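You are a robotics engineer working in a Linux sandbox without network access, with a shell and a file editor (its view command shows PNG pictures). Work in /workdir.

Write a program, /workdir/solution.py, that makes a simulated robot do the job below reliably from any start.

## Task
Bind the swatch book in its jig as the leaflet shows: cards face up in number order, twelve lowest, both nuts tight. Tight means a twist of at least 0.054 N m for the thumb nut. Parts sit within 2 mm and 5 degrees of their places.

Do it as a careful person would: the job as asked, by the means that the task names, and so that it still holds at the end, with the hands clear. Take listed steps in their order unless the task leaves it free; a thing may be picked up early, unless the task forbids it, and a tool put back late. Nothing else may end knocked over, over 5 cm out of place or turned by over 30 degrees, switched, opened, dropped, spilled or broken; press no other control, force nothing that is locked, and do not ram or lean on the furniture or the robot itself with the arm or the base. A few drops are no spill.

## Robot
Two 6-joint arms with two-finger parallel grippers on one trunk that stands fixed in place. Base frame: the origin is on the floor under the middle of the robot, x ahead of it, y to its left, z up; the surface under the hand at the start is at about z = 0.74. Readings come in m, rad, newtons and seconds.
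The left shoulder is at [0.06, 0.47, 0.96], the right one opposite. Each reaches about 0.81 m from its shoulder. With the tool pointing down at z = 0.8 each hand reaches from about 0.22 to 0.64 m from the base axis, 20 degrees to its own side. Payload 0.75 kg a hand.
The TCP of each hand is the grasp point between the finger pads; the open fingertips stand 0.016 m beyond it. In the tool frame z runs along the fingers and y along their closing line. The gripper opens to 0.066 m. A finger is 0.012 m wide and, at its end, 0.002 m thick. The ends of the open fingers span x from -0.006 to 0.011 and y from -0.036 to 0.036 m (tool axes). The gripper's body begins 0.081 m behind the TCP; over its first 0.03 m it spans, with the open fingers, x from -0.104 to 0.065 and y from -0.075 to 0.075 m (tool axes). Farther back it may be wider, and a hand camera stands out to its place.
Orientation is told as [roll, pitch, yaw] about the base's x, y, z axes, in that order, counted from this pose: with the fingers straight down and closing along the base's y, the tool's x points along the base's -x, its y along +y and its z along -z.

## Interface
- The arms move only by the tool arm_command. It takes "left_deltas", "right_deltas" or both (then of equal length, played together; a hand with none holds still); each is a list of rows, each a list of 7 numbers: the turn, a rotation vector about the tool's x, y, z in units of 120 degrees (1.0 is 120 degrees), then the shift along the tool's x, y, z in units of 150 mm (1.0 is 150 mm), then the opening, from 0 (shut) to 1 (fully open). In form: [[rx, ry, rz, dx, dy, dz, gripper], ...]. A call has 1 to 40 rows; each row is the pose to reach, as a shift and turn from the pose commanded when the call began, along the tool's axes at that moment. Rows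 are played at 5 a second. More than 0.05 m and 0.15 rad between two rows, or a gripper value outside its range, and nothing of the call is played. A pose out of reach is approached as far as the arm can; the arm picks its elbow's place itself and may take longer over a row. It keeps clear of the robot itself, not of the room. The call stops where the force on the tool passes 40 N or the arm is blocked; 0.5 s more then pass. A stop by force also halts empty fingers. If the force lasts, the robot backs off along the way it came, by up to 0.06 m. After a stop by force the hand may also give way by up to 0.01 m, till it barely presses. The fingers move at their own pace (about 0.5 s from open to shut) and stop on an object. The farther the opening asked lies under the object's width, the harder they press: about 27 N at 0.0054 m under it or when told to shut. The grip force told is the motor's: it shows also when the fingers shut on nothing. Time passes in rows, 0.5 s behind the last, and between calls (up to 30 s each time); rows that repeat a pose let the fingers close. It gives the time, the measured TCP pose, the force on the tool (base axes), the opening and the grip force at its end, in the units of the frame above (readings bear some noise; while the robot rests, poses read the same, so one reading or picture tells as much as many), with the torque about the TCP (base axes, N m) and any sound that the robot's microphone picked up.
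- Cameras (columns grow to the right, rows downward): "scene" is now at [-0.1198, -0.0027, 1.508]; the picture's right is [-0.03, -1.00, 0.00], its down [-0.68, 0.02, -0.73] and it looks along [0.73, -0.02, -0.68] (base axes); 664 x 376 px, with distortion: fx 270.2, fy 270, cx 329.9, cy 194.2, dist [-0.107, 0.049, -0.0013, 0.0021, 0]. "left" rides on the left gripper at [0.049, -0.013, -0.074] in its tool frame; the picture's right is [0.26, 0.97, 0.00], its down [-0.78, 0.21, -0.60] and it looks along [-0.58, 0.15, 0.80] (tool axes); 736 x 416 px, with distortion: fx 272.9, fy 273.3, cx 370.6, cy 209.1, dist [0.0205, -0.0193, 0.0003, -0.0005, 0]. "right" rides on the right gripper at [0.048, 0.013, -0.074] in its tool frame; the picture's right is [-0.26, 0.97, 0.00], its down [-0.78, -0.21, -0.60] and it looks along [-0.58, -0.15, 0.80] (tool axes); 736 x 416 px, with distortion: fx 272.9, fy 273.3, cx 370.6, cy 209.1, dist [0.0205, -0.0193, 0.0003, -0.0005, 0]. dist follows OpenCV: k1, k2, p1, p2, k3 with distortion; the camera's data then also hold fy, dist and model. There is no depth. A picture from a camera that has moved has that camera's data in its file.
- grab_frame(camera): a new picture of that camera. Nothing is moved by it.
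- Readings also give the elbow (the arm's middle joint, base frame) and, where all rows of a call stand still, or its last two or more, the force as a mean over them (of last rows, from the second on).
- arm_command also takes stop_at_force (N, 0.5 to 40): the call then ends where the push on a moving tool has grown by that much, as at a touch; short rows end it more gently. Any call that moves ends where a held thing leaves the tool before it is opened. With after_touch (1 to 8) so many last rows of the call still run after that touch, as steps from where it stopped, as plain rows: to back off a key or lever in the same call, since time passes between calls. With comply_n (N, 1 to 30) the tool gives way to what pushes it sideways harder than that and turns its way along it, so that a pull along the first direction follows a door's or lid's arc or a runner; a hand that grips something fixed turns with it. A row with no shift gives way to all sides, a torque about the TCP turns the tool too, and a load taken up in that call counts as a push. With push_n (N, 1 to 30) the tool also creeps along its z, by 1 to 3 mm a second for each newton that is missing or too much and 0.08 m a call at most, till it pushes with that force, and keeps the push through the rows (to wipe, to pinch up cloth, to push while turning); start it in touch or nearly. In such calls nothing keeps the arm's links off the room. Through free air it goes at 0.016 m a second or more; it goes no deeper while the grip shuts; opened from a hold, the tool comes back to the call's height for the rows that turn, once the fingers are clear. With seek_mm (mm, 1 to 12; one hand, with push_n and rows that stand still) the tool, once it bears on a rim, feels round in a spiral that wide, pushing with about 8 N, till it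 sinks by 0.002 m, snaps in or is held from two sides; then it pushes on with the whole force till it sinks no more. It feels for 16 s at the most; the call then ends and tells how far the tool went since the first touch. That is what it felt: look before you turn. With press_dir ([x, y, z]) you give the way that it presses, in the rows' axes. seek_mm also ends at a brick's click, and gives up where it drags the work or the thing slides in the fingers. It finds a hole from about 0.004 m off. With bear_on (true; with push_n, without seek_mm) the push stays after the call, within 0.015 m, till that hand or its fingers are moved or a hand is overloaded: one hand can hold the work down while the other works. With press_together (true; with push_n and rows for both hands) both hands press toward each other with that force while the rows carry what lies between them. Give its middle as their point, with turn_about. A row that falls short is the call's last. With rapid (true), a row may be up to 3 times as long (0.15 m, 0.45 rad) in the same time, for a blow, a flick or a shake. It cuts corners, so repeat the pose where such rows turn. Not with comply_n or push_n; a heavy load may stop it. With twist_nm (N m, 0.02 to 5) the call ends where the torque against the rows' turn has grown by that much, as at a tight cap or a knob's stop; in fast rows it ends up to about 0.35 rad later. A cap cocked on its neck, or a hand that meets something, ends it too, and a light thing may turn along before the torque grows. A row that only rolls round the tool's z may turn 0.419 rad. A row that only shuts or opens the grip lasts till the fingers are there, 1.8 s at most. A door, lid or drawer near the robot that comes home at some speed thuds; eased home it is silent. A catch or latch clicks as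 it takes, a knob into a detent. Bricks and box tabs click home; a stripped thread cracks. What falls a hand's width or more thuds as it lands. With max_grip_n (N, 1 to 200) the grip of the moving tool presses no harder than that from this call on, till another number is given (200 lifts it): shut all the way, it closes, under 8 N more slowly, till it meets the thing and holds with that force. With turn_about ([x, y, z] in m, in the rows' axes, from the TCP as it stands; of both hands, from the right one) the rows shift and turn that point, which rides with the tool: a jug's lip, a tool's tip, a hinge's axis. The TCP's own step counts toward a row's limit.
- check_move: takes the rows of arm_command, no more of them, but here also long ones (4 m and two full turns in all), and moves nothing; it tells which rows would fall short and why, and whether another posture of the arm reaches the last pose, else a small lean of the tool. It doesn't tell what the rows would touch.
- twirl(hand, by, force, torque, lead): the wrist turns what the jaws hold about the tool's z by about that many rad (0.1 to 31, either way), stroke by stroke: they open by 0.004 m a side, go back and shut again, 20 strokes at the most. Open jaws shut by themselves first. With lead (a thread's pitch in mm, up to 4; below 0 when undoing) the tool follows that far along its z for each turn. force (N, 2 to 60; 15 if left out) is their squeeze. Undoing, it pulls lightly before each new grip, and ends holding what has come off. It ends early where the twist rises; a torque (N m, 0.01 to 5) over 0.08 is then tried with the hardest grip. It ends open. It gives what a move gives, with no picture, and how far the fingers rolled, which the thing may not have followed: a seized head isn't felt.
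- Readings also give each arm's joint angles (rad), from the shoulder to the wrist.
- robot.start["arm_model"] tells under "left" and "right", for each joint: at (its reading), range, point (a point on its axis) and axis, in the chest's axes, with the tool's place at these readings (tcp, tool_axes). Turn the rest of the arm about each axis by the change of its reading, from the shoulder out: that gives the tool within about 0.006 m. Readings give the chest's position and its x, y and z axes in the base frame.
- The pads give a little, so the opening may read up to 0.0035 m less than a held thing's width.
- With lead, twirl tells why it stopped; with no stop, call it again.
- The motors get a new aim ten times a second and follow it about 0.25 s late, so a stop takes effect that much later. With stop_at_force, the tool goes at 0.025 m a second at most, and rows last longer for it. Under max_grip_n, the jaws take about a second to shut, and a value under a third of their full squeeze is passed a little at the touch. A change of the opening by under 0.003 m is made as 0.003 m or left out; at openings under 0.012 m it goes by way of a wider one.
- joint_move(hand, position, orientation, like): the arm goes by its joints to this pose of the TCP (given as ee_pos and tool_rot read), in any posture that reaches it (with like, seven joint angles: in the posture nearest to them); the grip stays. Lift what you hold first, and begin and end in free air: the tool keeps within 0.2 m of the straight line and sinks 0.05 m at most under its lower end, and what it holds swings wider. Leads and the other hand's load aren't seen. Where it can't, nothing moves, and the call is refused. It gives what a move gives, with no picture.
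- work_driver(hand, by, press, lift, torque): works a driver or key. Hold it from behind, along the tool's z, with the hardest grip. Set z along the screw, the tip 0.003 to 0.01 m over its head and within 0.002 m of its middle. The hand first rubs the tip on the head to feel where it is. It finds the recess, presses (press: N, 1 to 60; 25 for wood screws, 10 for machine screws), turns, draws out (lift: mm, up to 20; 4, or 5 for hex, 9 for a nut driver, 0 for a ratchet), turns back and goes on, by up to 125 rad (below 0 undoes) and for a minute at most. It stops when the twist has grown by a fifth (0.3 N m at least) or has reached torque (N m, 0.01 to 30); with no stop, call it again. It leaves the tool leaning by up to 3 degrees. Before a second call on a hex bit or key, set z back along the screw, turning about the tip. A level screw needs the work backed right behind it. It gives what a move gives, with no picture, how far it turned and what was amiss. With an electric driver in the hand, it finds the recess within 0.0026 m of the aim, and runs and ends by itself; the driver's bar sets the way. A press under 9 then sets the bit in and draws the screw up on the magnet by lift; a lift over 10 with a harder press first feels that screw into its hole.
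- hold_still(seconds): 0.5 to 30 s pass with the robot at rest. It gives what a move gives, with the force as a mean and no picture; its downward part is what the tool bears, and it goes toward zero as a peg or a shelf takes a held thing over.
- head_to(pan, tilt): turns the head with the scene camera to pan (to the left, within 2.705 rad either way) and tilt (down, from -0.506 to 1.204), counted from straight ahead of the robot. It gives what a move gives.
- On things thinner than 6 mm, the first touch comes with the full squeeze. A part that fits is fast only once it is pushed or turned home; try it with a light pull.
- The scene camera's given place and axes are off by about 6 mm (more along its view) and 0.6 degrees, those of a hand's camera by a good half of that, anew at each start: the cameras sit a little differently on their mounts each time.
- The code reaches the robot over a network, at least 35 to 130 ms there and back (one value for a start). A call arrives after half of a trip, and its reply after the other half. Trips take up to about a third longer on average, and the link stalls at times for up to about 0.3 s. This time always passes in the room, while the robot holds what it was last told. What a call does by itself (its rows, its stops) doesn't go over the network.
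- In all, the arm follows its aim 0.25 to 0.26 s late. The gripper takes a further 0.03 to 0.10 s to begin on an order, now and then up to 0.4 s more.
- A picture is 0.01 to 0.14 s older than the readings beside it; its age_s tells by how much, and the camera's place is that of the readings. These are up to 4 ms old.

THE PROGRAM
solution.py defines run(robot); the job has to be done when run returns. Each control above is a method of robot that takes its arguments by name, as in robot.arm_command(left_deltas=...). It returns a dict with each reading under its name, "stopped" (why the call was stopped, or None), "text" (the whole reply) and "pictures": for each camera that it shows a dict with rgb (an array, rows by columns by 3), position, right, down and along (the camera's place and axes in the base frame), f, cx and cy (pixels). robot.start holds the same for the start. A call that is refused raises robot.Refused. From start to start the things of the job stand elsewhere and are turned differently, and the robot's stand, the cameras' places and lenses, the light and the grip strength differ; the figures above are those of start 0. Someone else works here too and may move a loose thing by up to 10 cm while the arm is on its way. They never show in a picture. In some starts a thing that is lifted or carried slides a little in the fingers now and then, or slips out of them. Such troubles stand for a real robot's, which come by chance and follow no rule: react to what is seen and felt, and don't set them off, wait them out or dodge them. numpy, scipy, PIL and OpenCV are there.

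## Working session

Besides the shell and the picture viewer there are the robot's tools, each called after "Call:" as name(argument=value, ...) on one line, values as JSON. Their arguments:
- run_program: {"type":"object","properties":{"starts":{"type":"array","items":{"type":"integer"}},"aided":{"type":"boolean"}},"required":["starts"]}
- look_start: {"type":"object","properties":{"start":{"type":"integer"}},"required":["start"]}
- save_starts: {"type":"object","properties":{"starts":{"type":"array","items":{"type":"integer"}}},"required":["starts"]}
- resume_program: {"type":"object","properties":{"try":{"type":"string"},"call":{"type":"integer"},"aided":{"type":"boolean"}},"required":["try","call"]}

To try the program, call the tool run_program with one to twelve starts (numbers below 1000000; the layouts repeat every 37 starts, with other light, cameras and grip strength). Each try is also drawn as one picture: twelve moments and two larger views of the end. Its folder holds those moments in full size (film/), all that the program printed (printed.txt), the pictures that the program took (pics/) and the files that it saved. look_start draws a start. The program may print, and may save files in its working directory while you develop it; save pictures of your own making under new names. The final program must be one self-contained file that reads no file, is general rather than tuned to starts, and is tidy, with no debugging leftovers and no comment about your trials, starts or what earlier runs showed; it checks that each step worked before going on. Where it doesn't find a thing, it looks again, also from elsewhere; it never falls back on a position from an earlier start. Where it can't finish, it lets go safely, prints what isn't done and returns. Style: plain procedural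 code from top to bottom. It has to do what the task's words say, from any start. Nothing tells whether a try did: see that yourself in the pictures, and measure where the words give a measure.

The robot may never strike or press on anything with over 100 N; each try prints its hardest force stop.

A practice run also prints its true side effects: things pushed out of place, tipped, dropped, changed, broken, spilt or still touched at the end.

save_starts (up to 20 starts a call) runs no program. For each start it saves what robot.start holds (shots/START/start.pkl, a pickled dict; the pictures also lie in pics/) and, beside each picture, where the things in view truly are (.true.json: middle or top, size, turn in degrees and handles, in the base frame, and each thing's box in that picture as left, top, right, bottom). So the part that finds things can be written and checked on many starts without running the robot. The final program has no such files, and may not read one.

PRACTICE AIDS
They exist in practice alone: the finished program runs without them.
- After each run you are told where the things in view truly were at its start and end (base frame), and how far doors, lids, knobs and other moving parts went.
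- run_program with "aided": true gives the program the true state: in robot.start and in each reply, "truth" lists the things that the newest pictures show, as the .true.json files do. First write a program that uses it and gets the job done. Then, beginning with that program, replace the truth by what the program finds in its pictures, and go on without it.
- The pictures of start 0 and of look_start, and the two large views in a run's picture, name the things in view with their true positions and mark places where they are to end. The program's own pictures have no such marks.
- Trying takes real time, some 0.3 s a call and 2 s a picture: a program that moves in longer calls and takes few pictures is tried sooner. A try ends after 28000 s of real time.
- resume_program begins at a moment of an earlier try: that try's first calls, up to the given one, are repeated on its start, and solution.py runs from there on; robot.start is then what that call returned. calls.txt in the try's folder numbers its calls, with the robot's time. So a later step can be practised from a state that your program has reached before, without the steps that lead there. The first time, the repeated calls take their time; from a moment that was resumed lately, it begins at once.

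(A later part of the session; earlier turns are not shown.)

```bash
cd /workdir && cat src/h_hand.py src/b_arm.py
```

```text
# ---------------------------------------------------------------- handling

def nut_in_hand(arm, seen):
    """One picture hardly tells how far off a nut is: it has kept its height in the fingers or has slid straight down."""
    ray = seen[:3, 3] - arm.mount[:3, 3]
    level = shifted(seen, *ray * (arm.in_hand[2, 3] - seen[2, 3]) / ray[2])
    across = level[0, 3] - arm.in_hand[0, 3]
    return shifted(level, *-ray * across / ray[0]) if across > 1.3 * MM else level


def fit_in_hand(job, arm):
    """Measure how the hand holds its thing.  Gives the view, with the thing masked out."""
    view, thing = hand_view(arm), arm.held
    doubt = np.r_[3 * MM, 0.4 * MM + 0.02 * abs(arm.in_hand[0, 3]), 1.5 * MM, 1.5 * DEG, 3 * DEG, 1.5 * DEG]
    fits = [fit_thing(job, [view], thing, arm.T @ arm.in_hand, doubt, True)]
    if fits[0].score < SURE:
        slips = [pose(np.array(shift) * MM) for shift in ((5, 0, 0), (-5, 0, 0), (0, 0, 5), (0, 0, -5))]
        if thing.shape is not NUT:
            slips += [pose(TIP, turn((0, angle * DEG, 0))) @ pose(-TIP) for angle in (-24, -12, 12, 24)]
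        fits[0].score += 0.06
        fits = ranked(fits + [fit_thing(job, [view], thing, arm.T @ slip @ arm.in_hand, doubt, True) for slip in slips])
    if fits[0].score < 0.62:
        raise Trouble(f"the hand does not show the {thing.name} as it should")
    seen = inv(arm.T) @ fits[0].T
    arm.in_hand = nut_in_hand(arm, seen) if thing.shape is NUT else seen
    mask_out(view, apply(fits[0].T, corners_of(thing.shape)), 3)
    arm.view = view
    return view


def way_out(job, arm, thing):
    """The shortest slide within the arm's reach that brings a gripped thing out from under others."""
    face = apply(thing.T, footprint(thing.shape))
    below = [other for other in job.things if other.shape not in (CARD, FRONT) or other.placed or other is thing]
    for length, angle in itertools.product(np.arange(0, 60, 5) * MM, ALL_ROUND):
        slide = length * np.array([np.cos(angle), np.sin(angle), 0])
        if np.all(ground(job, face + slide, 1 * MM + 2 * MM * (length > 0), below) < face[:, 2] + 3 * MM) \
                and strain(arm, shifted(arm.T, *slide), 0.0) < np.inf:
            return slide
    return np.zeros(3)


def reach_for(job, thing, grasp):
    """Look at a thing from above its grasp, and bring the fingers down to that."""
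    arm, planned, shape = grasp.arm, thing.T, thing.shape
    choose_opening(arm, grasp.opening)
    travel(job, arm, shifted(planned @ grasp.hand, z=grasp.rise + HOVER))
    if thing in job.parts:
        if not sight(job, view_of(job, arm, thing), thing):
            raise Trouble(f"the {thing.name} is not where it was")
        tips = apply(grasp.hand, finger_points(grasp.opening)[:9])
        if thing.shape is not shape or off_by(planned, thing.T, tips) > 6 * MM:
            raise Moved(f"the {thing.name} lies a little differently")
    hand = thing.T @ grasp.hand
    creep(arm, over(hand, grasp.rise + 17 * MM), 5 * MM)
    settle(arm, over(hand, grasp.rise + 5 * MM), (1.0 if thing in job.nuts or thing.placed else 1.5) * MM)
    lower(arm, hand)


def is_gripping(arm, width):
    return -4.5 * MM < arm.opening - width < 2.5 * MM


def take_hold(job, thing, grasp):
    reach_for(job, thing, grasp)
    set_grip(grasp.arm, 0, thing.shape.force)
    if not is_gripping(grasp.arm, grasp.width):
        job.misses.append(finger_tips(thing.T @ grasp.hand, grasp.opening))
        raise Trouble(f"the fingers have missed the {thing.name}")


def lift(job, arm):
    """Raise the held thing straight up until it is clear of what is beside it."""
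    creep(arm, shifted(arm.T, z=max(15 * MM, headroom(job, arm, arm.T, 3 * MM) + 6 * MM)), 5 * MM, free=False)


def pick(job, thing, grasp):
    arm = grasp.arm
    take_hold(job, thing, grasp)
    slide = way_out(job, arm, thing)
    arm.held, arm.in_hand, arm.grasp = thing, inv(grasp.hand), grasp
    arm.in_hand[[0, 2], 3] = (inv(arm.T) @ thing.T)[[0, 2], 3]
    arm.origin, thing.T = shifted(thing.T, *slide), None
    if slide.any():
        creep(arm, shifted(arm.T, *slide[:2], 1 * MM), free=False)
    lift(job, arm)
    fit_in_hand(job, arm)


def let_go(arm, rise=35 * MM):
    """Open the fingers and draw them straight up."""
    if arm.held:
        arm.held.T, arm.held = arm.T @ arm.in_hand, None
    set_grip(arm, max(arm.grip, arm.opening + 10 * MM))
    move(arm, shifted(arm.T, z=rise), step=8 * MM)


def set_down(job, arm, spot):
    thing = arm.held
    travel(job, arm, shifted(spot @ inv(arm.in_hand), z=25 * MM))
    fit_in_hand(job, arm)
    hand = within_reach(arm, spot @ inv(arm.in_hand), spot[:3, 3])
    creep(arm, shifted(hand, z=16 * MM), 5 * MM)
    settle(arm, shifted(hand, z=8 * MM), 2 * MM)
    lower(arm, hand)
    let_go(arm)
    thing.T = level_pose(*thing.T[:2, 3], spot[2, 3], yaw_of(thing.T))
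    if not sight(job, view_of(job, arm, thing), thing):
        raise Trouble(f"the {thing.name} does not lie where it was put")


def rake(job, thing):
    """Press the shut fingertips on a small part that lies too far off to be gripped, and draw it toward the robot."""
    point, face = thing.T[:3, 3], apply(thing.T, footprint(thing.shape))
    arm = nearer_arm(job, point)
    hand = leant_into_reach(arm, hand_pose(point + UP * 2 * MM, facing_yaw(arm, point)), point)
    reach_for(job, thing, Record(arm=arm, hand=inv(thing.T) @ hand, opening=0.0, rise=6 * MM))
    way = min(([-0.08, y, 0] for y in (0, 0.035, -0.035)), key=lambda way: ground(job, face + way, 5 * MM, [thing]).max())
    pressing = shifted(arm.T, z=-9 * MM)
    move(arm, pressing, shifted(pressing, *way), step=4 * MM)
    let_go(arm)
    thing.T = shifted(thing.T, *0.8 * np.array(way))
    locate(job, thing)


def topple(job, bar):
    """Push the bar over, where it has come to stand on its edge."""
    push = plan_grasp(job, bar, grasps(job, bar), [bar.T])
    if not push:
        raise Trouble("there is no way to push the spine bar over")
    reach_for(job, bar, push)
    move(push.arm, shifted(push.arm.T, *1.8 * (bar.T[:3, 3] - apply(push.arm.T, TIP))[:2]), step=4 * MM)
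    let_go(push.arm)
    locate(job, bar)


def put_aside(job, thing, goals=None, leans=LEANS):
    """Move a part to a free spot; with goals, to one from which a new grasp takes it there."""
    if thing.shape is STANDING_BAR:
        topple(job, thing)
        raise Moved(f"the {thing.name} has been pushed over")
    yaws = [yaw_of(thing.T)] if thing in job.nuts else [yaw_of(job.jig.T), yaw_of(thing.T)]
    handy = job.jig.T[:3, 3] if job.front.placed else nearer_arm(job, thing.T[:3, 3]).shoulder * (1, 0.6, 1) + (0.28, 0, 0)
    spots = [(cost + norm(spot[:2, 3] - handy[:2]) + 0.2 * k, spot) for k, yaw in enumerate(yaws)
             for cost, spot in free_spots(job, thing, yaw)]
    tried, choice, here, options = [], None, thing.T, grasps(job, thing)
    for _, spot in sorted(spots, key=lambda spot: spot[0]):
        if any(off_by(spot, other, HOLES) < 0.035 for other in tried + [here]) or len(tried) > 15:
            continue
        tried.append(spot)
        ends = [spot @ turned for turned in thing.shape.turns]
        grasp = plan_grasp(job, thing, options, ends, landing=True)
        if not grasp and not choice and thing.shape is LYING_NUT:
            as_it_lies = plan_grasp(job, thing, options, [spot], landing=True)
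            choice = as_it_lies and (as_it_lies, spot)
        if grasp:
            thing.T = spot
            onward = goals is None or plan_grasp(job, thing, grasps(job, thing, leans), goals)
            thing.T = here
            if onward or not choice:
                choice = grasp, ends[grasp.goal]
            if onward:
                break
    if not choice and thing.shape in (BAR, NUT) and here[0, 3] > 0.5:
        rake(job, thing)
        raise Moved(f"the {thing.name} has been drawn nearer")
    if not choice:
        raise Trouble(f"there is no way to take the {thing.name}")
    pick(job, thing, choice[0])
    set_down(job, choice[0].arm, choice[1])


def put_back(job, arm):
    """Lay the held thing where it came from or, if it lay badly there, on a free spot near by."""
    spot, grasp = arm.origin, arm.grasp
    if tilt_of(spot) > 4 * DEG or spot[2, 3] > ON_RAILS + 15 * MM or arm.held.shape is NUT:
        spots = sorted((free for _, free in free_spots(job, arm.held, yaw_of(spot))), key=lambda free: off_by(free, spot))
        spot = next((free for free in spots if strain(arm, free @ grasp.hand, HOVER) < np.inf), spot)
    lift(job, arm)
    travel(job, arm, shifted(spot @ grasp.hand, z=25 * MM))
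    lower(arm, shifted(spot @ grasp.hand, z=1 * MM))


def free_hands(job):
    """Put back what a hand still holds, and draw the open hands up."""
    for arm in job.arms:
        if arm.held:
            set_grip(arm, 0, arm.held.shape.force)
            if is_gripping(arm, arm.grasp.width):
                put_back(job, arm)
        if arm.grip == 0 or apply(arm.T, TIP)[2] < FREE_AIR - 10 * MM:
            let_go(arm)


def persist(job, thing, step, *arguments, attempts=10):
    """Try a step with a thing until it works.  After a mishap the hands are freed and the thing is looked for."""
    upset, losses = False, 0
    for attempts_left in reversed(range(attempts)):
        try:
            if upset:
                recover(job, thing)
            return step(job, *arguments)
        except MISHAPS as trouble:
            losses += isinstance(trouble, Lost)
            if not attempts_left or losses == 2:
                raise
            upset = not isinstance(trouble, Moved)
            if upset:
                print(f"{trouble}; trying again")


def recover(job, thing):
    free_hands(job)
    if job.bar.placed and thing in job.nuts + [job.jig]:
        return_book(job)
    elif thing is job.jig or thing in job.parts:
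        locate_book(job)
    if thing in job.parts and not thing.placed:
        locate_board(job, min(job.boards, key=lambda board: off_by(board.T, thing.T)))
        locate(job, thing)


# ---------------------------------------------------------------- the arms

JOINTS = [0, 1, 3, 4, 5, 6]                     # the third of the seven readings is no joint
FINGERS_DOWN = np.diag([1.0, -1.0, -1.0])       # tool axes at yaw 0
WRIST = 0.2                                     # from the wrist's centre to the TCP
REACH = 0.592                                   # from the shoulder to the wrist's centre, elbow still bent
STRAIGHT_ARM = 0.604
FULL_OPENING = 0.066
TIP = np.array([3.5, 0.0, 15.5]) * MM           # middle between the fingertips, tool frame
NUT_AXIS = np.array([2.5, 0.0, 15.5]) * MM      # where the axis of a held nut passes between them
FREE_AIR = TABLE + 0.1                          # over the posts and nuts of the book in its jig


def read_pose(reply, side):
    R = Rotation.from_euler("xyz", reply[side + "_tool_rot"]).as_matrix() @ np.diag([-1.0, 1.0, -1.0])
    return pose(reply[side + "_ee_pos"], R)


def camera_pose(picture):
    axes = np.stack([picture["right"], picture["down"], picture["along"]], 1)
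    return pose(picture["position"], Rotation.from_matrix(axes).as_matrix())


def make_arm(robot, side):
    start = robot.start
    model, chest = start["arm_model"][side], np.array(start["chest position"])
    arm = Record(robot=robot, side=side, home=np.array(model["at"])[JOINTS],
                 limits=np.array(model["range"])[JOINTS], points=np.array(model["point"])[JOINTS] + chest,
                 axes=unit(np.array(model["axis"])[JOINTS]),
                 tool=pose(model["tcp"] + chest, Rotation.from_matrix(np.array(model["tool_axes"]).T).as_matrix()),
                 aim=read_pose(start, side), grip=FULL_OPENING, held=None, in_hand=None, adrift=False, shortfalls=[])
    arm.shoulder = arm.points[1]
    arm.nominal_mount = inv(arm.aim) @ camera_pose(start["pictures"][side])
    set_errors(arm, np.zeros(18))
    # A joint rests at its aim minus bias, and short of that by slack; both are learnt on the way.
    arm.bias, arm.slack = np.array([[0, -0.4, 0.3, 0, -0.2, 0], [0.3, 0.7, 0.55, 0.2, 0.25, 0.3]]) * DEG
    arm.rest = arm.bias.copy()
    take_reading(arm, start)
    return arm


def set_errors(arm, errors):
    """Take on 18 corrections: of the arm's footing, of its joints' zeros and of its camera's mount."""
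    arm.footing = nudged(pose(arm.shoulder), errors[:6]) @ pose(-arm.shoulder)
    arm.errors, arm.zeros = errors, errors[6:12]
    arm.mount = nudged(arm.nominal_mount, errors[12:])


def forward(arm, q):
    """The tool's pose at joint angles q, and the Jacobian there."""
    T, axes, points = np.eye(4), np.empty((6, 3)), np.empty((6, 3))
    for k in range(6):
        axes[k], points[k] = T[:3, :3] @ arm.axes[k], T[:3, :3] @ arm.points[k] + T[:3, 3]
        R = turn(arm.axes[k] * (q[k] - arm.home[k]))
        T = T @ pose(arm.points[k] - R @ arm.points[k], R)
    T = T @ arm.tool
    return T, np.vstack([np.cross(axes, T[:3, 3] - points).T, axes.T])


def inverse(arm, T, q, zeros=0.0):
    """The joint angles near q that give pose T, or come closest to it."""
    for _ in range(25):
        now, J = forward(arm, q + zeros)
        miss = difference(T, now)
        if np.abs(miss).max() < 1e-5:
            break
        step = np.linalg.solve(J.T @ J + 1e-6 * np.eye(6), J.T @ miss)
        q = np.clip(q + step / max(1.0, np.abs(step).max() / 0.4), *arm.limits.T + [[0.012], [-0.012]])
    return q


def true_pose(arm, q):
    return arm.footing @ forward(arm, q + arm.zeros)[0]


def joints_for(arm, T, q):
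    """The joint angles near q that truly put the hand at T, or as close to it as the straight arm gets."""
    T = inv(arm.footing) @ T
    away = wrist_centre(T) - arm.shoulder
    return inverse(arm, shifted(T, *unit(away) * min(0.0, STRAIGHT_ARM - norm(away))), q, arm.zeros)


def take_reading(arm, reply):
    arm.q = inverse(arm, read_pose(reply, arm.side), np.array(reply[arm.side + "_joint angles"])[JOINTS])
    arm.T = true_pose(arm, arm.q)
    arm.opening = reply[arm.side + "_opening"]
    arm.reply = reply


def wrist_centre(T):
    return T[:3, 3] - WRIST * T[:3, 2]


def stretch(arm, T):
    return norm(wrist_centre(T) - arm.shoulder)


def hand_pose(tips, yaw, lean=(0, 0, 0)):
    """The pose with the fingertips at a point, the camera on the side of yaw, then leant by a turn vector."""
    R = turn(lean) @ turn(UP * yaw) @ FINGERS_DOWN
    return pose(np.asarray(tips) - R @ TIP, R)


def roll_and_lean(arm, T):
    """A hand pose as the wrist's roll away from its middle position, and the lean."""
    lean = turn_onto(-UP, T[:3, 2])
    return wrap(yaw_of(turn(-lean) @ T[:3, :3]) - facing_yaw(arm, wrist_centre(T))), lean


def facing_yaw(arm, point):
    """The yaw at which the hand has its camera toward its shoulder."""
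    return np.arctan2(*(arm.shoulder - point)[1::-1])


def too_near(T):
    """Would the gripper meet the robot's body?"""
    x, _, z = apply(T, [(0, 0, -0.09), (-0.104, 0, -0.16)]).T
    return np.any((x < (0.25, 0.175)) & (z < TABLE + 0.23))


def leant_into_reach(arm, T, pivot):
    """T leant about a point as far as it takes to reach it."""
    axis = np.array([0, 1.0, 0]) if too_near(T) else unit(np.cross(pivot - arm.shoulder, UP))
    for angle in np.arange(0, 56, 2) * DEG:
        leant = pose(pivot, turn(axis * angle)) @ pose(-pivot) @ T
        if stretch(arm, leant) <= REACH - 0.02 and not too_near(leant):
            break
    return leant


def way_between(arm, A, B, step):
    """Poses on a straight way from A to B.  The hand rolls the way round that its wrist allows."""
    (roll_a, lean_a), (roll_b, lean_b) = roll_and_lean(arm, A), roll_and_lean(arm, B)
    yaw_a, yaw_b = (yaw_of(turn(-lean) @ T[:3, :3]) for lean, T in ((lean_a, A), (lean_b, B)))
    swing = roll_b - roll_a + wrap(yaw_b - yaw_a - roll_b + roll_a)
    tips_a, tips_b = apply(A, TIP), apply(B, TIP)
    count = int(max(norm(tips_b - tips_a) / step, np.hypot(swing, norm(lean_b - lean_a)) / 0.09)) + 1
    return [hand_pose(tips_a + t * (tips_b - tips_a), yaw_a + t * swing, lean_a + t * (lean_b - lean_a))
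            for t in np.arange(1, count + 1) / count]


def lose_aim(arm):
    """Estimate the commanded pose after the robot has changed it."""
    arm.aim, arm.adrift = forward(arm, arm.q + arm.bias)[0], True


def renew_aim(arm):
    """In free air, command the aim outright, so that it is known exactly again."""
    angles = Rotation.from_matrix(arm.aim[:3, :3] @ np.diag([-1.0, 1.0, -1.0])).as_euler("xyz")
    with contextlib.suppress(arm.robot.Refused):
        take_reading(arm, arm.robot.joint_move(hand=arm.side, position=arm.aim[:3, 3].tolist(), orientation=angles.tolist(),
                                               like=np.insert(arm.q, 2, 0.0).tolist()))
        arm.adrift = False


def command(arm, aims, **options):
    """Command the aims, one to a row, and tell if all of them were in reach."""
    for first in range(0, len(aims), 40):
        part = aims[first:first + 40]
        steps = [inv(arm.aim) @ aim for aim in part]
        rows = [[*map(float, np.r_[turn_vector(S[:3, :3]) / (120 * DEG), S[:3, 3] / 0.15]), arm.grip / FULL_OPENING]
                for S in steps]
        try:
            reply = arm.robot.arm_command(**{arm.side + "_deltas": rows}, **options)
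        except arm.robot.Refused as refusal:
            raise Trouble(f"the {arm.side} arm refuses a move: {refusal}") from None
        take_reading(arm, reply)
        arm.aim = part[-1]
        if reply["stopped"] or "out of reach" in reply["text"]:
            lose_aim(arm)
            if reply["stopped"]:
                raise Trouble(reply["stopped"].split(";")[0])
            return False
    return True


def play(arm, way):
    """Command a way of joint angles, with rows put between those that are too far apart."""
    aims = [arm.aim]
    for q in way:
        last, step = aims[-1], difference(forward(arm, q)[0], aims[-1])
        count = int(max(norm(step[:3]) / 0.045, norm(step[3:]) / 0.14)) + 1
        aims += [nudged(last, step * k / count) for k in range(1, count + 1)]
    return command(arm, aims[1:])


def joint_way(arm, goals, step):
    """Joint angles along straight ways through the goals."""
    way, T = [arm.q], arm.T
    for goal in goals:
        for waypoint in way_between(arm, T, goal, step):
            way.append(joints_for(arm, waypoint, way[-1]))
        T = goal
    return way[1:]


def move(arm, *goals, step=0.03):
    """Go briskly through the goals, as far as they are in reach.  The hand ends some millimetres off."""
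    play(arm, [q + arm.bias for q in joint_way(arm, goals, step)])


def creep(arm, goal, step=2.5 * MM, free=True):
    """Go slowly to a goal, leading each joint by what friction holds it back.  Moves in free air teach that lead."""
    way = joint_way(arm, [goal], step)
    sense = np.tanh((way[-1] - arm.q) / (0.07 * DEG))
    if not play(arm, [q + arm.bias + arm.slack * sense for q in way]):
        arm.shortfalls.append(wrist_centre(goal))
        raise Trouble(f"the {arm.side} arm falls short")
    if free:
        lag = np.clip(way[-1] - arm.q, -0.6 * DEG, 0.6 * DEG)
        arm.bias = np.clip(arm.bias + 0.28 * lag, -1.5 * DEG, 1.5 * DEG)
        arm.slack = np.clip(arm.slack + 0.22 * lag * sense, 0.1 * DEG, 1.3 * DEG)


def off_by(goal, T, points=TIP, weights=1.0):
    """How far points of something at T are from where the goal has them."""
    return norm((apply(goal, points) - apply(T, points)) * weights, axis=-1).max()


def settle(arm, goal, tolerance=1.5 * MM, points=TIP, tries=6):
    """Creep until the readings have the hand at the goal.  The height counts for less, and late tries may be less exact."""
    for count in range(tries + 8):
        creep(arm, goal)
        if off_by(goal, arm.T, points, (1, 1, 0.4)) < tolerance * (1 + 0.12 * max(0, count + 3 - tries)):
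            return


def lower(arm, goal, step=2.5 * MM):
    """Creep down to a goal at which the hand may touch something, and press a little if it falls short."""
    creep(arm, goal, step, free=False)
    short = arm.T[2, 3] - goal[2, 3]
    if short > 0.7 * MM:
        creep(arm, shifted(goal, z=-min(short, 2.5 * MM)), free=False)


def set_grip(arm, opening, force=200):
    arm.grip = float(np.clip(opening, 0, FULL_OPENING))
    command(arm, [arm.aim], max_grip_n=force)


def wrist_roll(arm):
    """How far the last joint has rolled the hand about its own z."""
    return arm.q[5] * np.sign(arm.axes[5] @ arm.tool[:3, 2])


def roll(arm, angle, about=NUT_AXIS):
    """Roll the hand along its own z about a point, and give the twist that the wrist then holds."""
    count = int(abs(angle) / 0.41) + 1
    command(arm, [arm.aim @ pose(about, turn(UP * angle * k / count)) @ pose(-about) for k in range(1, count + 1)])
    return -np.dot(arm.reply[arm.side + "_ft_torque"], arm.T[:3, 2])


def relax(arm, depth=0.0):
    """Command the aim at which a roll leaves the hand where it is; with a depth, at which it bears straight down."""
    rises = forward(arm, arm.q)[1][2]
    play(arm, [arm.q + arm.rest - depth * rises / (rises @ rises)])


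def roll_to(arm, angle, weight):
    """Roll the empty hand to an angle.  That shakes the other joints loose from their friction: note where they rest."""
    relax(arm)
    roll(arm, angle - wrist_roll(arm))
    arm.rest += weight * (inverse(arm, arm.aim, arm.q) - arm.q - arm.rest)


def over(hand, height):
    """A hand pose raised in the plane between its fingers."""
    return shifted(hand, *height * unit(UP - hand[2, 1] * hand[:3, 1]))


def aloft(T):
    """T raised until the fingertips pass over everything."""
    return shifted(T, z=max(0.0, FREE_AIR - apply(T, TIP)[2]))


def choose_opening(arm, opening):
    """Set the opening for the next moves, once the fingers are clear of whatever is still between them."""
    if abs(opening - arm.grip) > 1 * MM and apply(arm.T, TIP)[2] < FREE_AIR - 5 * MM:
        move(arm, aloft(arm.T))
    arm.grip = opening


def park(arm):
    """Draw the hand up and out of the way of the other arm."""
    rest = hand_pose((0.3, arm.shoulder[1], 0.95), np.pi)
    if norm(rest[:3, 3] - arm.T[:3, 3]) > 0.03:
        move(arm, aloft(arm.T), rest, step=0.04)


def travel(job, arm, goal):
    """Bring a hand to a pose, with the other arm parked.  An empty hand goes high; a load goes no higher than it must."""
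    for other in job.arms:
        if other is not arm:
            park(other)
    if arm.adrift and not arm.held:
        move(arm, aloft(arm.T))
        renew_aim(arm)
    if arm.held:
        way = [arm.T] + way_between(arm, arm.T, goal, 0.03)
        levels = np.array([T[2, 3] + headroom(job, arm, T, 25 * MM) + 20 * MM for T in way])
        move(arm, *[shifted(T, z=max(0.0, levels[max(k - 1, 0):k + 2].max() - T[2, 3])) for k, T in enumerate(way)], goal,
             step=0.04)
    else:
        move(arm, aloft(arm.T), aloft(goal), goal)
```

```bash
cd /workdir && cat src/f_find.py; cat t40.py main_dev.py main_two.py dev.py res.sh
```

```text
# ---------------------------------------------------------------- finding the things

LEVEL = np.r_[[8 * MM] * 2, 0.7 * MM, [0.4 * DEG] * 2, 6 * DEG]     # doubts of a pose whose height is known,
LOOSE = np.r_[[8 * MM] * 3, [10 * DEG] * 2, 6 * DEG]                # of one that is guessed from a pattern
NEAR = np.r_[[3 * MM] * 2, 1.5 * MM, [2 * DEG] * 2, 3 * DEG]        # and of one that was measured before
FOUND, SURE = 0.71, 0.84                                            # scores from which a fit is believed


def make_thing(name, shape, number=None):
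    return Record(name=name, shape=shape, T=None, number=number, placed=False)


def is_that_card(job, views, card, T):
    """Is the swatch at a pose that of this card rather than of an open one near by?  If it is hidden, the place tells."""
    colours = [colour for view in views if (colour := swatch_colour(view, T)) is not None]
    if not colours:
        return card.T is not None and off_by(T, card.T, HOLES) < 0.03
    rivals = [other for other in job.cards if (not other.placed or other.number == card.number + 1)
              and (other.T is None or norm(other.T[:2, 3] - T[:2, 3]) < 0.11)]
    misses = {other: colour_miss(np.mean(colours, 0), SWATCH_COLOURS[other.number - 1]) for other in rivals + [card]}
    unmoved = card.T is not None and card.T[2, 3] < ON_RAILS + 5 * MM and off_by(T, card.T, HOLES) < 8 * MM
    return misses[card] < min(0.45, min(misses.values()) + 0.1 + unmoved)


def is_taken(job, thing, place):
    """Would a nut at this place be the other nut, or a hole of the bar?"""
    return any(other is not thing and other.T is not None and norm(other.T[2, 3] - place[2]) < 0.03 - 0.02 * other.placed
               and inside(*apply(inv(other.T), place)[:2], other.shape.box, 3 * MM)
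               for other in job.nuts + [job.bar] * (not job.bar.placed))


def is_on_picture(job, place):
    """The flowers on the front cover can pass for brass."""
    return job.front.T is not None and inside(*apply(inv(job.front.T), place)[:2], COVER_PICTURE, 3 * MM)


def gap_under(job, thing, shape, T):
    """Points of a thing's underside, and how far they would be above the ground at a pose."""
    points = 0.8 * footprint(shape, shape.radius / 14) - UP * shape.thick
    return points, apply(T, points)[:, 2] - ground(job, apply(T, points), without=[thing, job.back])


def resting_pose(job, bar, T, margin):
    """The pose near T in which the bar lies as low as it can on what is under it, taken with a margin."""
    level, points = level_pose(*T[:3, 3], yaw_of(T)), footprint(BAR, 3 * MM)
    slopes = np.array(list(itertools.product(np.linspace(-0.6, 0.6, 61), repeat=2)))
    heights = (ground(job, apply(level, points), margin, [bar]) - slopes @ points[:, :2].T).max(1)
    best = np.argmin(heights + 1 * MM * norm(slopes, axis=1))
    return level @ pose(UP * (heights[best] + BAR_THICK - T[2, 3]), turn(turn_onto(UP, np.r_[-slopes[best], 1])))


def lay_bar(job, fit):
    """Pictures hardly tell how the narrow bar is tipped: give its fit the nearest resting pose, or doubt it."""
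    rests = [resting_pose(job, job.bar, fit.T, margin) for margin in (-2.5 * MM, 0, 2 * MM)]
    misses = [off_by(rest, fit.T, corners_of(BAR)) for rest in rests]
    if min(misses) < 3.5 * MM:
        fit.T = rests[np.argmin(misses)]
    else:
        fit.score *= 0.93


def likelihood(job, thing, shape, T):
    """A factor that favours poses in which a thing lies flat and borne, and makes up for a lying nut's faint outline."""
    points, gap = gap_under(job, thing, shape, T)
    if T[2, 3] < TABLE - 8 * MM or (thing in job.nuts and is_taken(job, thing, T[:3, 3])):
        return 0.0
    if np.median(gap) < -2.5 * MM or (shape.box is not PLATE and is_on_picture(job, T[:3, 3])):
        return 0.8
    borne = points[np.abs(gap) < 1.8 * MM, :2]
    if len(borne) and tilt_of(T) < 2.5 * DEG and np.all(borne.min(0) * borne.max(0) <= 0):
        return 1.06 if shape is LYING_NUT else 1.0
    on_post = job.back.placed and norm(apply(inv(job.back.T), T[:3, 3])[:2] - HOLES[:, :2], axis=1).min() < 4 * MM
    return 0.85 if thing in job.nuts and not on_post else 0.94


def fit_thing(job, views, thing, guess, doubt, close=False, shape=None):
    """Fit a thing to the views from a guess, and give the fit a score between 0 and 1."""
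    holder, shape = next((arm for arm in job.arms if arm.held is thing), None), shape or thing.shape
    if thing in job.nuts and tilt_of(guess) < 5 * DEG:
        doubt = np.r_[doubt[:3], np.minimum(doubt[3:5], 0.7 * DEG), 20 * DEG if shape is LYING_NUT else 0.1 * DEG]
    fit = fit_edges(views, shape, guess, doubt, close, holder.T[:3, :3] if holder else np.eye(3))
    stuff = 1.0 if holder else max(shape.stuff(view, fit.T) for view in views)
    enough = 0.15 if holder else 0.25 if close else 0.45
    fit.shape, fit.score = shape, fit.support * min(1.0, fit.seen / enough) * min(1.0, stuff / 0.75)
    if fit.score > 0.3 and not holder and thing is not job.jig:
        if shape is BAR and fit.T[2, 3] < ON_RAILS + 15 * MM:
            lay_bar(job, fit)
        fit.score *= not thing.number or is_that_card(job, views, thing, fit.T)
        fit.score *= 1.0 if thing.placed else likelihood(job, thing, shape, fit.T)
    return fit


def fit_both_ways(job, views, thing, shape, guess):
    """Fits from a guess as it is, and from where its line of sight has the thing lying flat."""
    flat, ray = level_pose(*guess[:3, 3], yaw_of(guess)), guess[:3, 3] - views[-1].T[:3, 3]
    if thing is job.jig or thing.placed:
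        return [fit_thing(job, views, thing, shifted(flat, *ray * (height_of(job, thing) - flat[2, 3]) / ray[2]), LEVEL)]
    for _ in range(2):
        flat = shifted(flat, *-ray * np.percentile(gap_under(job, thing, shape, flat)[1], 8) / ray[2])
    return [fit_thing(job, views, thing, T, doubt, shape=shape) for T, doubt in ((guess, LOOSE), (flat, LEVEL))]


def height_of(job, thing):
    return TABLE + JIG_BASE if thing is job.jig else thing.T[2, 3]


def accept(thing, fit):
    """Take a fit as a thing's pose; what is in the book keeps its height and tilt."""
    if thing.placed:
        move_along([thing], thing.T, fit.T)
    else:
        thing.T, thing.shape = fit.T, fit.shape


def ranked(fits):
    return sorted(fits, key=lambda fit: -fit.score)


def look_for(job, view, thing, centre, span):
    """The fits of a thing in a view within span of a centre, the best first."""
    shape, known = NUT if thing in job.nuts else BAR if thing is job.bar else thing.shape, thing is job.jig or thing.placed
    areas = [((*centre[:2], height_of(job, thing) if known else TABLE + 11 * MM), span)]
    if not known and job.jig.T is not None and norm(job.jig.T[:2, 3] - centre[:2]) < span + 0.08:
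        levels = [job.back.T[2, 3] + z + shape.thick for z in (stack_height(job), POST_HEIGHT)] if job.back.placed else []
        areas += [((*job.jig.T[:2, 3], z), 0.08) for z in levels + [TABLE + 30 * MM]]
    guesses = [guess @ level_pose(0, 0, 0, yaw) for area in areas for name in shape.found_in
               for guess in find_pattern(view, shape, name, *area)[:8 if thing.number else 4]
               for yaw in (0, np.pi)[:1 + (shape in (BACK, JIG))]]
    guesses = sorted((T for T in guesses if shape.stuff(view, T) > 0.15), key=lambda T: -shape.stuff(view, T))
    fits = ranked(fit for guess in guesses for fit in fit_both_ways(job, [view], thing, shape, guess))
    if not known and not any(fit.score > SURE for fit in fits):
        tilts = [pose(R=turn(np.array(way) * 16 * DEG)) for way in ((1, 0, 0), (-1, 0, 0), (0, 1, 0), (0, -1, 0))]
        starts = guesses[:2] + [fit.T for fit in fits[:2]]
        fits += [fit_thing(job, [view], thing, T @ tilt, LOOSE, shape=shape) for T in starts for tilt in tilts]
        if shape is NUT and span < 0.05 and not any(fit.score > FOUND for fit in fits):
            fits += [fit for T in starts for yaw in ALL_ROUND[:12:2]
                     for fit in fit_both_ways(job, [view], thing, LYING_NUT, level_pose(*T[:3, 3], yaw))]
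        if shape is BAR and span < 0.05 and not any(fit.score > FOUND for fit in fits):
            standing = [fit_both_ways(job, [view], thing, STANDING_BAR, T @ pose((x * MM, 0, 0)))[1]
                        for T in starts for x in (-8, -4, 0, 4, 8)]
            fits += [fit for fit in standing if fit.score > 0.9]
    return ranked(fits)


def view_of(job, arm, thing):
    """A picture from a hand's camera, without the posts and the bar where they stand in front of a thing."""
    view = hand_view(arm)
    if job.back.placed and thing.shape in (CARD, FRONT, BAR):
        for hole in HOLES:
            mask_out(view, apply(job.back.T, [hole + (x * 4 * MM, y * 4 * MM, z) for x in (1, -1) for y in (1, -1)
                                              for z in (stack_height(job), POST_HEIGHT)]), 2)
    if job.bar.placed and thing is job.front:
        mask_out(view, apply(job.bar.T, corners_of(BAR)), 3)
    return view


def sight(job, view, thing):
    """Measure a thing anew at or near the place where it is believed to be, and tell if it is there."""
    fits = [fit_thing(job, [view], thing, thing.T, NEAR if thing.shape.box is PLATE and not thing.placed else LEVEL, True)]
    if fits[0].score < SURE:
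        fits[0].score += 0.03
        if thing.shape in (BAR, BACK) and not thing.placed:
            fits.append(fit_thing(job, [view], thing, thing.T, np.r_[LOOSE[:2], 3 * MM, LOOSE[3:]], True))
        fits = ranked(fits + look_for(job, view, thing, thing.T[:3, 3], 0.03))
    as_expected = fits[0].shape is thing.shape and off_by(fits[0].T, thing.T, np.zeros(3)) < 2.5 * MM
    if fits[0].score + 0.06 * as_expected < FOUND:
        return False
    accept(thing, fits[0])
    return True


def nearer_arm(job, point):
    return min(job.arms, key=lambda arm: norm(arm.shoulder - point))


def close_look(job, thing, near, span, least=FOUND):
    """Look for a thing near a pose from two sides.  Gives the score if it was found with at least that, or else zero.

    The jig is looked at from the side of its stripe.
    """
    point, views, fits = near[:3, 3], [], []
    arm = nearer_arm(job, apply(near, (0.3, 0, 0)) if thing is job.jig else point)
    distance = 0.13 + 0.75 * min(thing.shape.radius, 0.1) + 0.8 * max(0.0, span - 0.04)
    for swing in (-30 * DEG, 35 * DEG):
        travel(job, arm, view_pose(arm, point, facing_yaw(arm, point) + swing, distance))
        views.append(view_of(job, arm, thing))
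        fits = ranked(fits + look_for(job, views[-1], thing, point, span)[:3])
        if fits and fits[0].score > 0.6:
            point = fits[0].T[:3, 3]
    joint = [fit for single in fits[:5] for fit in fit_both_ways(job, views, thing, single.shape, single.T)]
    if thing.T is not None and not least > FOUND:
        joint.append(fit_thing(job, views, thing, thing.T, LEVEL, True))
    for fit in ranked(joint) + [fit for fit in fits if fit.score > SURE]:
        if fit.score > least:
            accept(thing, fit)
            return fit.score
    return 0.0


def is_worth_a_look(fit, examined):
    """Is a fit promising, and better than any that was examined at its place?"""
    return fit.score > 0.48 and not any(fit.shape is old.shape and fit.score < old.score + 0.1
                                        and off_by(fit.T, old.T, np.zeros(3)) < 15 * MM for old in examined)


def search(job, things, near):
    """Look over the table, beginning near a point, until all of the things are found."""
    if not things:
        return
    scores, examined = {thing: FOUND for thing in things}, {thing: [] for thing in things}
    spots = [np.array([x, y, TABLE]) for x in (0.28, 0.42, 0.56, 0.68) for y in np.arange(-0.55, 0.56, 0.22)]
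    spots = sorted((spot for spot in spots if ground(job, spot[None], 0.03) < FREE_AIR), key=lambda spot: norm(spot - near))
    for swing in (0, 60 * DEG):
        for spot in spots:
            arm = nearer_arm(job, spot)
            travel(job, arm, view_pose(arm, spot, facing_yaw(arm, spot) + swing, 0.25))
            view = view_of(job, arm, things[0])
            for thing in [thing for thing in things if scores[thing] < SURE]:
                promising = (fit for fit in look_for(job, view, thing, spot, 0.2) if is_worth_a_look(fit, examined[thing]))
                for fit in itertools.islice(promising, 2):
                    if scores[thing] < SURE:
                        examined[thing].append(fit)
                        scores[thing] = close_look(job, thing, fit.T, 0.03, scores[thing]) or scores[thing]
            if min(scores.values()) >= SURE:
                return
        if min(scores.values()) > FOUND:
            return
    raise Lost("not found: " + ", ".join(thing.name for thing in things if scores[thing] == FOUND))


def locate(job, thing):
    """Find a thing again that is not where it was."""
    height = np.clip(thing.T[2, 3], TABLE, ground(job, thing.T[None, :3, 3], 0.02, [thing])[0] + 0.02)
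    near = shifted(thing.T, z=height - thing.T[2, 3])
    if not (close_look(job, thing, near, 0.04) or close_look(job, thing, near, 0.15)):
        search(job, [thing], near[:3, 3])


def move_along(things, before, after):
    """Shift and turn things over the table as one of them has gone from one pose to another."""
    slide = level_pose(*after[:2, 3], 0, yaw_of(after)) @ inv(level_pose(*before[:2, 3], 0, yaw_of(before)))
    for thing in things:
        thing.T = slide @ thing.T


def book_of(job):
    return [job.jig] + [part for part in job.parts if part.placed]


def board_under(job, thing):
    return next((board for board in job.boards if thing.T[2, 3] > BOARD_TOP + 2 * MM
                 and inside(*apply(inv(board.T), thing.T[:3, 3])[:2], board.shape.box)), None)


def with_load(job, carrier):
    """The jig or a board, and the parts on it."""
    if carrier is job.jig:
        return book_of(job)
    return [carrier] + [part for part in job.parts if not part.placed and board_under(job, part) is carrier]


def locate_board(job, board):
    """Measure a board anew by the outline of its nearer half; what lies on it has gone along."""
    arm, point = nearer_arm(job, board.T[:3, 3]), board.T[:3, 3] - (0.1, 0, 0)
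    travel(job, arm, view_pose(arm, point, facing_yaw(arm, point), 0.3))
    view, doubt = hand_view(arm), np.r_[[15 * MM] * 2, 0.5 * MM, [0.2 * DEG] * 2, 4 * DEG]
    fits = [fit_edges([view], board.shape, shifted(board.T, x, y), doubt, True)
            for x, y in itertools.product((0, 0.02, -0.02), repeat=2)]
    fit = max(fits, key=lambda fit: fit.support - off_by(fit.T, board.T))
    if fit.support > 0.55 and fit.seen > 0.2:
        move_along(with_load(job, board), board.T, fit.T)


def locate_book(job):
    """Find the jig again, by the uppermost sheet in it if there is one."""
    top = [thing for thing in book_of(job) if thing.shape not in (BAR, NUT)][-1]
    before = top.T
    if close_look(job, top, before, 0.04) or close_look(job, top, before, 0.15):
        after, top.T = top.T, before
        move_along(book_of(job), before, after)


from off import *
run='044_start303';job=job_at(run,9999)
T=level_pose(.381,-.042,TABLE+JIG_BASE,88*DEG);job.jig.T=T;job.back.T=shifted(T,z=.013)
for k,p in enumerate(job.parts[:15]): p.T=seats(job,p)[0];p.placed=True
for n in job.nuts: n.T=None
ims=[]
for ns in((1289,1291),(1293,1295),(1304,1306),(1300,1302)):
    seen=make_thing('book',FRONT);r,vs=preplay(job,run,ns,book.close_look,seen,job.front.T,.12,opening=.032);print(ns,r,r and desc(seen.T),best(seen))
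    for v in vs:
        if r: v.marks=[('FRONT',seen.T)]
        ims.append(outline(v,1)[:260,130:610])
v=P(job,run,1293,.032);print(sight(job,v,job.jig),desc(job.jig.T))
grid(ims,3,'pics/m.png')
import sys,os
sys.path.insert(0,'/workdir')
from dev import *
RESUME=None
def run(robot):
    watch(robot);job=restore(robot,*RESUME) if RESUME else make_job(robot)
    try:
        if not RESUME:
            persist(job,None,find_things,attempts=2);checkpoint(job,'found')
        elif job.upset: recover(job,job.upset)
        if not job.back.placed:
            persist(job,job.jig,draw_jig,attempts=8);checkpoint(job,'drawn')
        for part in job.parts:
            if not part.placed:
                persist(job,part,fit_part,part);checkpoint(job,part.name)
            if part.shape in (BAR,NUT) and not(part is not job.nuts[1] and job.parts[job.parts.index(part)+1].placed):
                persist(job,job.jig,square_book,part,attempts=3);checkpoint(job,'squared')
        for thing in job.homes:
            persist(job,thing,push_back,thing,attempts=3);checkpoint(job,'back '+thing.name)
        persist(job,None,withdraw,attempts=3);log('DONE');print('DONE')
    except Exception:
        failed()
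        try: withdraw(job)
        except Exception: pass
    finally:
        save()
import sys,os
sys.path.insert(0,'/workdir')
from dev import *
def run(robot):
    watch(robot)
    try:
        if robot.start['t']<600:
            job=restore(robot,'040_start197',159);recover(job,job.upset)
            persist(job,job.jig,draw_jig,attempts=8);checkpoint(job,'drawn');log(desc(job.jig.T),tru(job.jig))
            persist(job,job.back,fit_part,job.back);checkpoint(job,'back')
        else:
            job=restore(robot,'040_start164',1284)
            persist(job,job.jig,square_book,job.nuts[1],attempts=3);checkpoint(job,'squared')
        for thing in job.homes:
            persist(job,thing,push_back,thing,attempts=3);checkpoint(job,'back '+thing.name)
        persist(job,None,withdraw,attempts=3);log('DONE');print('DONE')
    except Exception:
        failed()
        try: withdraw(job)
        except Exception: pass
    finally:
        save()
# dev hooks: record views, compare with truth, checkpoints
import sys,pickle,time,copy,traceback,inspect
sys.path.insert(0,'/workdir')
import book
from book import *
np.set_printoptions(precision=2,suppress=True,linewidth=200)
NAMES='lemon ochre orange scarlet rose violet ultramarine turquoise sap burnt slate lamp'.split()
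CAP=[2600,14000];VIEWS=[];TAG=[''];CALLS=[0];TR={};NOW=[0.0];CK={};T0=time.time()
def log(*a): print(f'[{CALLS[0]} {NOW[0]:.0f}s r{time.time()-T0:.0f} v{len(VIEWS)-1}]',*a,file=open('log.txt','a'))
def hook(name):
    def deco(f):
        old=getattr(book,name);new=lambda *a,**k:f(old,*a,**k);setattr(book,name,new);globals()[name]=new;return new
    return deco
@hook('hand_view')
def _(old,arm):
    v=old(arm)
    VIEWS.append(dict(side=arm.side,q=arm.q,T=v.T,tool=arm.T,opening=arm.opening,lens={k:x for k,x in v.lens.items() if k!='rgb'},png=cv2.imencode('.png',v.lens['rgb'])[1],free=cv2.imencode('.png',v.free)[1],t=arm.reply['t'],tag=inspect.stack()[2].function,marks=[]))
    return v
SH={k:getattr(book,k) for k in'CARD FRONT BACK BAR NUT LYING_NUT JIG STANDING_BAR'.split()}
def shname(s): return next(k for k,v in SH.items() if v is s)
def desc(T): return f'{T[:3,3]*1e3-(0,0,740)} y{np.degrees(yaw_of(T)):.1f} t{np.degrees(tilt_of(T)):.1f}'
def tru(thing):
    t=TR.get(NAMES[thing.number-1] if thing.number else {'jig':'binding'}.get(thing.name,thing.name.split()[0]))
    return f" true {np.array(t['centre'])*1e3-(0,0,740)} y{(t['yaw']+360)%360-180:.1f} t{t.get('tilt')}" if t else ''
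BEST=[None]
@hook('fit_thing')
def _(old,job,views,thing,*a,**k):
    f=old(job,views,thing,*a,**k)
    if BEST[0] is None or f.score>=BEST[0].score: BEST[0]=f
    return f
def best(thing):
    f=BEST[0];BEST[0]=None
    if f is None: return 'none'
    VIEWS[-1]['marks'].append((shname(f.shape),f.T));return f's{f.score:.2f}/{f.support:.2f}/{f.seen:.2f}'+' LYING'*(f.shape is LYING_NUT)+' STANDING'*(f.shape is STANDING_BAR)
@hook('sight')
def _(old,job,view,thing):
    BEST[0]=None;was=thing.T;r=old(job,view,thing);log('sight',thing.name,r,best(thing),desc(thing.T),'d',(thing.T-was)[:3,3]*1e3,tru(thing),swatch_colour(view,thing.T) if thing.number else '');return r
@hook('close_look')
def _(old,job,thing,*a):
    BEST[0]=None;r=old(job,thing,*a);log('close',thing.name,f'{r:.2f}',best(thing),desc(thing.T) if r else a[0][:3,3],tru(thing));return r
@hook('fit_in_hand')
def _(old,job,arm):
    BEST[0]=None;was=arm.in_hand
    try: return old(job,arm)
    finally: d=difference(arm.in_hand,was);log('inhand',best(arm.held),'d',d[:3]*1e3,np.degrees(d[3:]),f'open {arm.opening*1e3:.1f} F{arm.reply[arm.side+"_gripper_force"]}')
@hook('sight_posts')
def _(old,job,view):
    was=job.back.T;EF.clear();r=old(job,view);VIEWS[-1]['marks'].append((stack_height(job),job.back.T));P=free_posts(job).mean(0)
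    log('posts',r,'d',(apply(job.back.T,P)-apply(was,P))*1e3,f'y{np.degrees(yaw_of(job.back.T)):.1f} z{job.back.T[2,3]*1e3-740:.1f}',' '.join(f'{f.support:.2f}/{f.seen:.1f}' for f in EF));return r
EF=[]
@hook('fit_edges')
def _(old,*a,**k):
    f=old(*a,**k);EF.append(f);del EF[:-5];return f
@hook('turn_nut')
def _(old,arm,nut,angle,tw):
    n=len(tw);z=arm.T[2,3]
    try: r=old(arm,nut,angle,tw);return r
    finally: log(f'turn seat {angle*1e3-740:.1f} idle {np.median(tw[:n]):.3f}',np.array(tw[n:]),f'nut {desc(nut.T)} tips {z*1e3-755.5:.1f}->{arm.T[2,3]*1e3-755.5:.1f} xy',(apply(arm.T,NUT_AXIS)[:2]-nut.T[:2,3])*1e3,f'open {arm.opening*1e3:.1f} F{arm.reply[arm.side+"_gripper_force"]}')
@hook('grip_nut')
def _(old,job,arm,nut,level):
    BEST[0]=None;was=nut.T;old(job,arm,nut,level);log('gripnut',best(nut),'d',(nut.T-was)[:3,3]*1e3,'in tool',(apply(inv(arm.T),nut.T[:3,3])-NUT_AXIS)[:2]*1e3)
@hook('roll')
def _(old,arm,a,*b):
    z=arm.T[2,3];r=old(arm,a,*b)
    if arm.held: log(f'roll {a:.1f} twist {r:.2f} dz {(arm.T[2,3]-z)*1e3:.1f} nut',desc(arm.T@arm.in_hand))
    return r
@hook('roll_to')
def _(old,arm,a,w):
    T=arm.T;old(arm,a,w);log('rollback drift',(apply(arm.T,NUT_AXIS)-apply(T,NUT_AXIS))*1e3,'rest',arm.rest/DEG,'bias',arm.bias/DEG)
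@hook('comes_along')
def _(old,job,arm):
    T=arm.T;r=old(job,arm);log('PULL',r,(arm.T-T)[:3,3]*1e3);return r
@hook('step_to_seat')
def _(old,job):
    r=old(job);log('POCKET',r[:3]*1e3,r[3:]/DEG,'UP'*int(rides_up(job.front.T)),tru(job.front),tru(job.jig));return r
@hook('shove')
def _(old,arm,way):
    r=old(arm,way);log('shove',np.array(way)*1e3,r*1e3);return r
@hook('lose_aim')
def _(old,arm):
    log('ADRIFT',arm.side,inspect.stack()[4].function,inspect.stack()[5].function,desc(arm.T),str(arm.reply.get('stopped') or arm.reply.get('text'))[:100].replace('\n',' '));old(arm)
CR=[]
@hook('creep')
def _(old,arm,goal,*a,**k):
    old(arm,goal,*a,**k);CR.append((arm.T,(arm.q-joints_for(arm,goal,arm.q))/DEG))
@hook('settle')
def _(old,arm,goal,tol=1.5e-3,points=TIP,tries=6):
    c=CALLS[0];CR.clear();r=old(arm,goal,tol,points,tries)
    if len(CR)>8: log('slow',arm.side,' '.join(f'{off_by(goal,T,points,(1,1,.4))*1e3:.1f}' for T,q in CR),'q',np.array([q for T,q in CR]).round(2).tolist(),'slack',arm.slack/DEG)
    if tol<1.3e-3: log(f'settle {CALLS[0]-c} calls',(apply(arm.T,points)-apply(goal,points)).reshape(-1,3).mean(0)*1e3)
    return r
@hook('lower')
def _(old,arm,goal,*a):
    c=CALLS[0];old(arm,goal,*a)
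    log(f'lower {CALLS[0]-c}',(apply(arm.T,TIP)-apply(goal,TIP))*1e3)
def said(*a):
    print(*a);log('TROUBLE',*a)
book.print=said
@hook('recover')
def _(old,job,thing):
    checkpoint(job,'upset',thing);old(job,thing)
@hook('reach_for')
def _(old,job,thing,g):
    log('TAKE',thing.name,g.arm.side,f'cost{getattr(g,"total",0):.1f} lean{np.degrees(tilt_of(g.hand)):.0f} at',apply(g.hand,TIP)*1e3,f'w{getattr(g,"width",0)*1e3:.0f} o{g.opening*1e3:.0f}');old(job,thing,g)
def save(**k): pickle.dump(dict(views=VIEWS,ck=CK,truth=TR,**k),open('log.pkl','wb'))
def load_view(d):
    v=make_view(dict(d['lens'],rgb=cv2.imdecode(d['png'],1)),d['T']);v.free=cv2.imdecode(d['free'],0);v.tool=d['tool'];v.q=d['q'];v.opening=d['opening'];v.side=d['side'];v.tag=d.get('tag');v.marks=d.get('marks',[]);return v
def truth(r): return {t['name'].split()[0]:t for t in r.get('truth',[])}
def armstate(arm): return {k:copy.deepcopy(v) for k,v in vars(arm).items() if k not in('robot','reply','held','grasp','sightings','fingers','view')}
def checkpoint(job,name,upset=None):
    CK[CALLS[0]]=dict(arms=[armstate(a) for a in job.arms],things={t.name:(t.T,t.placed) for t in job.things},lying=[t.name for t in job.nuts if t.shape is LYING_NUT],
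        held=[(a.held.name,{k:v for k,v in vars(a.grasp).items() if k!='arm'}) if a.held else None for a in job.arms],
        homes={t.name:T for t,T in job.homes.items()},upset=upset and upset.name,more={k:v for k,v in vars(job).items() if isinstance(v,(np.ndarray,float,int))})
    log('CHECKPOINT',name,f'real {time.time()-T0:.0f}s')
    if name=='upset' or name in('found','spine bar'): save()
def restore(robot,run,call,start=None):
    c=pickle.load(open(f'/workdir/runs/{run}/log.pkl','rb'))['ck'][call]
    r=Record(start=pickle.load(open('/workdir/shots/0/start.pkl','rb')));job=make_job(r);by={t.name:t for t in job.things}
    for a,s,h in zip(job.arms,c['arms'],c['held']):
        vars(a).update(s);a.robot=robot;a.reply={'t':0,a.side+'_gripper_force':0}
        if h: a.held=by[h[0]];a.grasp=Record(arm=a,**h[1])
    for n,(T,p) in c['things'].items(): by[n].T,by[n].placed=T,p
    for n in c.get('lying',[]): by[n].shape=LYING_NUT
    job.homes={by[n]:T for n,T in c.get('homes',{}).items()};job.upset=by.get(c.get('upset'));vars(job).update(c['more']);CALLS[0]=call
    return job
def watch(robot):
    TR.update(truth(robot.start))
    for name in'arm_command grab_frame twirl hold_still joint_move'.split():
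        def w(f):
            def g(**k):
                if CALLS[0]>CAP[0] or time.time()-T0>CAP[1]: raise RuntimeError('cap')
                CALLS[0]+=1;r=f(**k);TR.update(truth(r));NOW[0]=r.get('t',NOW[0]);return r
            return g
        setattr(robot,name,w(getattr(robot,name)))

def failed():
    log(traceback.format_exc());print(traceback.format_exc().splitlines()[-1])
@hook('locate_board')
def _(old,job,b):
    was=b.T;old(job,b);log('BOARD',b.name,(b.T-was)[:2,3]*1e3,f'{(yaw_of(b.T)-yaw_of(was))/DEG:.1f}')
@hook('survey')
def _(old,arms):
    r=old(arms);a,b=({s.card for s in arm.sightings} for arm in arms);log('SURVEY',len(r),'common',len(a&b));return r
sh build.sh; sed "s/^RESUME=None/RESUME=('$1',$2)/" main_dev.py > solution.py
```

```bash
cd /workdir && cat pv.py && ls runs/044_start303/pics | tail -60 | head -40 | tr '\n' ' ' && cat runs/044_start303/printed.txt | head -30 && sed -n '1200,1320p' runs/044_start303/calls.txt | cut -c1-60 | awk 'NR%4==0'
```

```text
# pv.py RUN cols scale a:b|n ...  pictures of a standalone run by file number; env CROP
import sys,glob,os,cv2,numpy as np
run=sys.argv[1];cols=int(sys.argv[2]);sc=float(sys.argv[3])
F={int(os.path.basename(f).split('_')[0]):f for f in glob.glob(f'runs/{run}/pics/*.png') if 'scene' not in f}
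ks=[]
for a in sys.argv[4:]:
    if ':' in a: lo,hi=map(int,a.split(':'));ks+=[k for k in sorted(F) if lo<=k<=hi]
    else: ks.append(int(a))
ims=[]
for k in ks:
    im=cv2.imread(F[k])
    if os.environ.get('CROP'): a,b,c,d=map(int,os.environ['CROP'].split(','));im=im[b:d,a:c]
    im=cv2.resize(im,None,fx=sc,fy=sc,interpolation=cv2.INTER_CUBIC if sc>1 else cv2.INTER_AREA)
    cv2.putText(im,os.path.basename(F[k])[:-4],(4,im.shape[0]-6),0,.5,(255,0,255),1);ims.append(im)
H,W=ims[0].shape[:2];M=np.zeros(((len(ims)+cols-1)//cols*H,cols*W,3),np.uint8)
for k,i in enumerate(ims): M[k//cols*H:k//cols*H+H,k%cols*W:k%cols*W+W]=i
cv2.imwrite('pics/m.png',M)
845_right.json 845_right.png 854_right.json 854_right.png 857_right.json 857_right.png 869_right.json 869_right.png 872_right.json 872_right.png 882_right.json 882_right.png 887_right.json 887_right.png 890_left.json 890_left.png 897_left.json 897_left.png 899_left.json 899_left.png 907_left.json 907_left.png 912_left.json 912_left.png 914_left.json 914_left.png 922_left.json 922_left.png 924_left.json 924_left.png 926_left.json 926_left.png 938_left.json 938_left.png 942_left.json 942_left.png 945_right.json 945_right.png 953_right.json 953_right.png not found: second nut; trying again
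stopped in row 6 (left hand): the held thing left the tool; trying again
the spine bar is not where it was; trying again
the first nut is not on its post; trying again
the first nut does not lie where it was put; trying again
the hand does not show the first nut as it should; trying again
the first nut is not where it was; trying again
the first nut is not where it was; trying again
the first nut is not where it was; trying again
Stopped: stopped in row 17 (left hand): the force on the tool passed its limit at 40 N (the readings are from after the stop).  Not done: first nut, second nut
1203 2027.3 s arm_command
1207 2033.0 s arm_command
1211 2036.3 s arm_command
1215 2043.4 s arm_command
1219 2049.5 s arm_command
1223 2062.0 s arm_command
1227 2069.7 s arm_command
1231 2076.8 s grab_frame
1235 2086.2 s grab_frame
1239 2098.5 s grab_frame
1243 2116.8 s arm_command
1247 2123.6 s arm_command
1251 2129.4 s arm_command
1255 2132.3 s arm_command
1259 2137.5 s arm_command
1263 2144.3 s grab_frame
1267 2152.2 s grab_frame
1271 2163.2 s arm_command
1275 2170.0 s grab_frame
1279 2188.1 s arm_command
1283 2194.0 s arm_command
1287 2199.1 s arm_command
1291 2203.4 s grab_frame
1295 2210.9 s arm_command
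1299 2218.8 s grab_frame
1303 2226.3 s grab_frame
1307 2236.1 s arm_command
1311 2246.2 s arm_command
1315 2256.2 s arm_command
1319 2263.0 s arm_command
```

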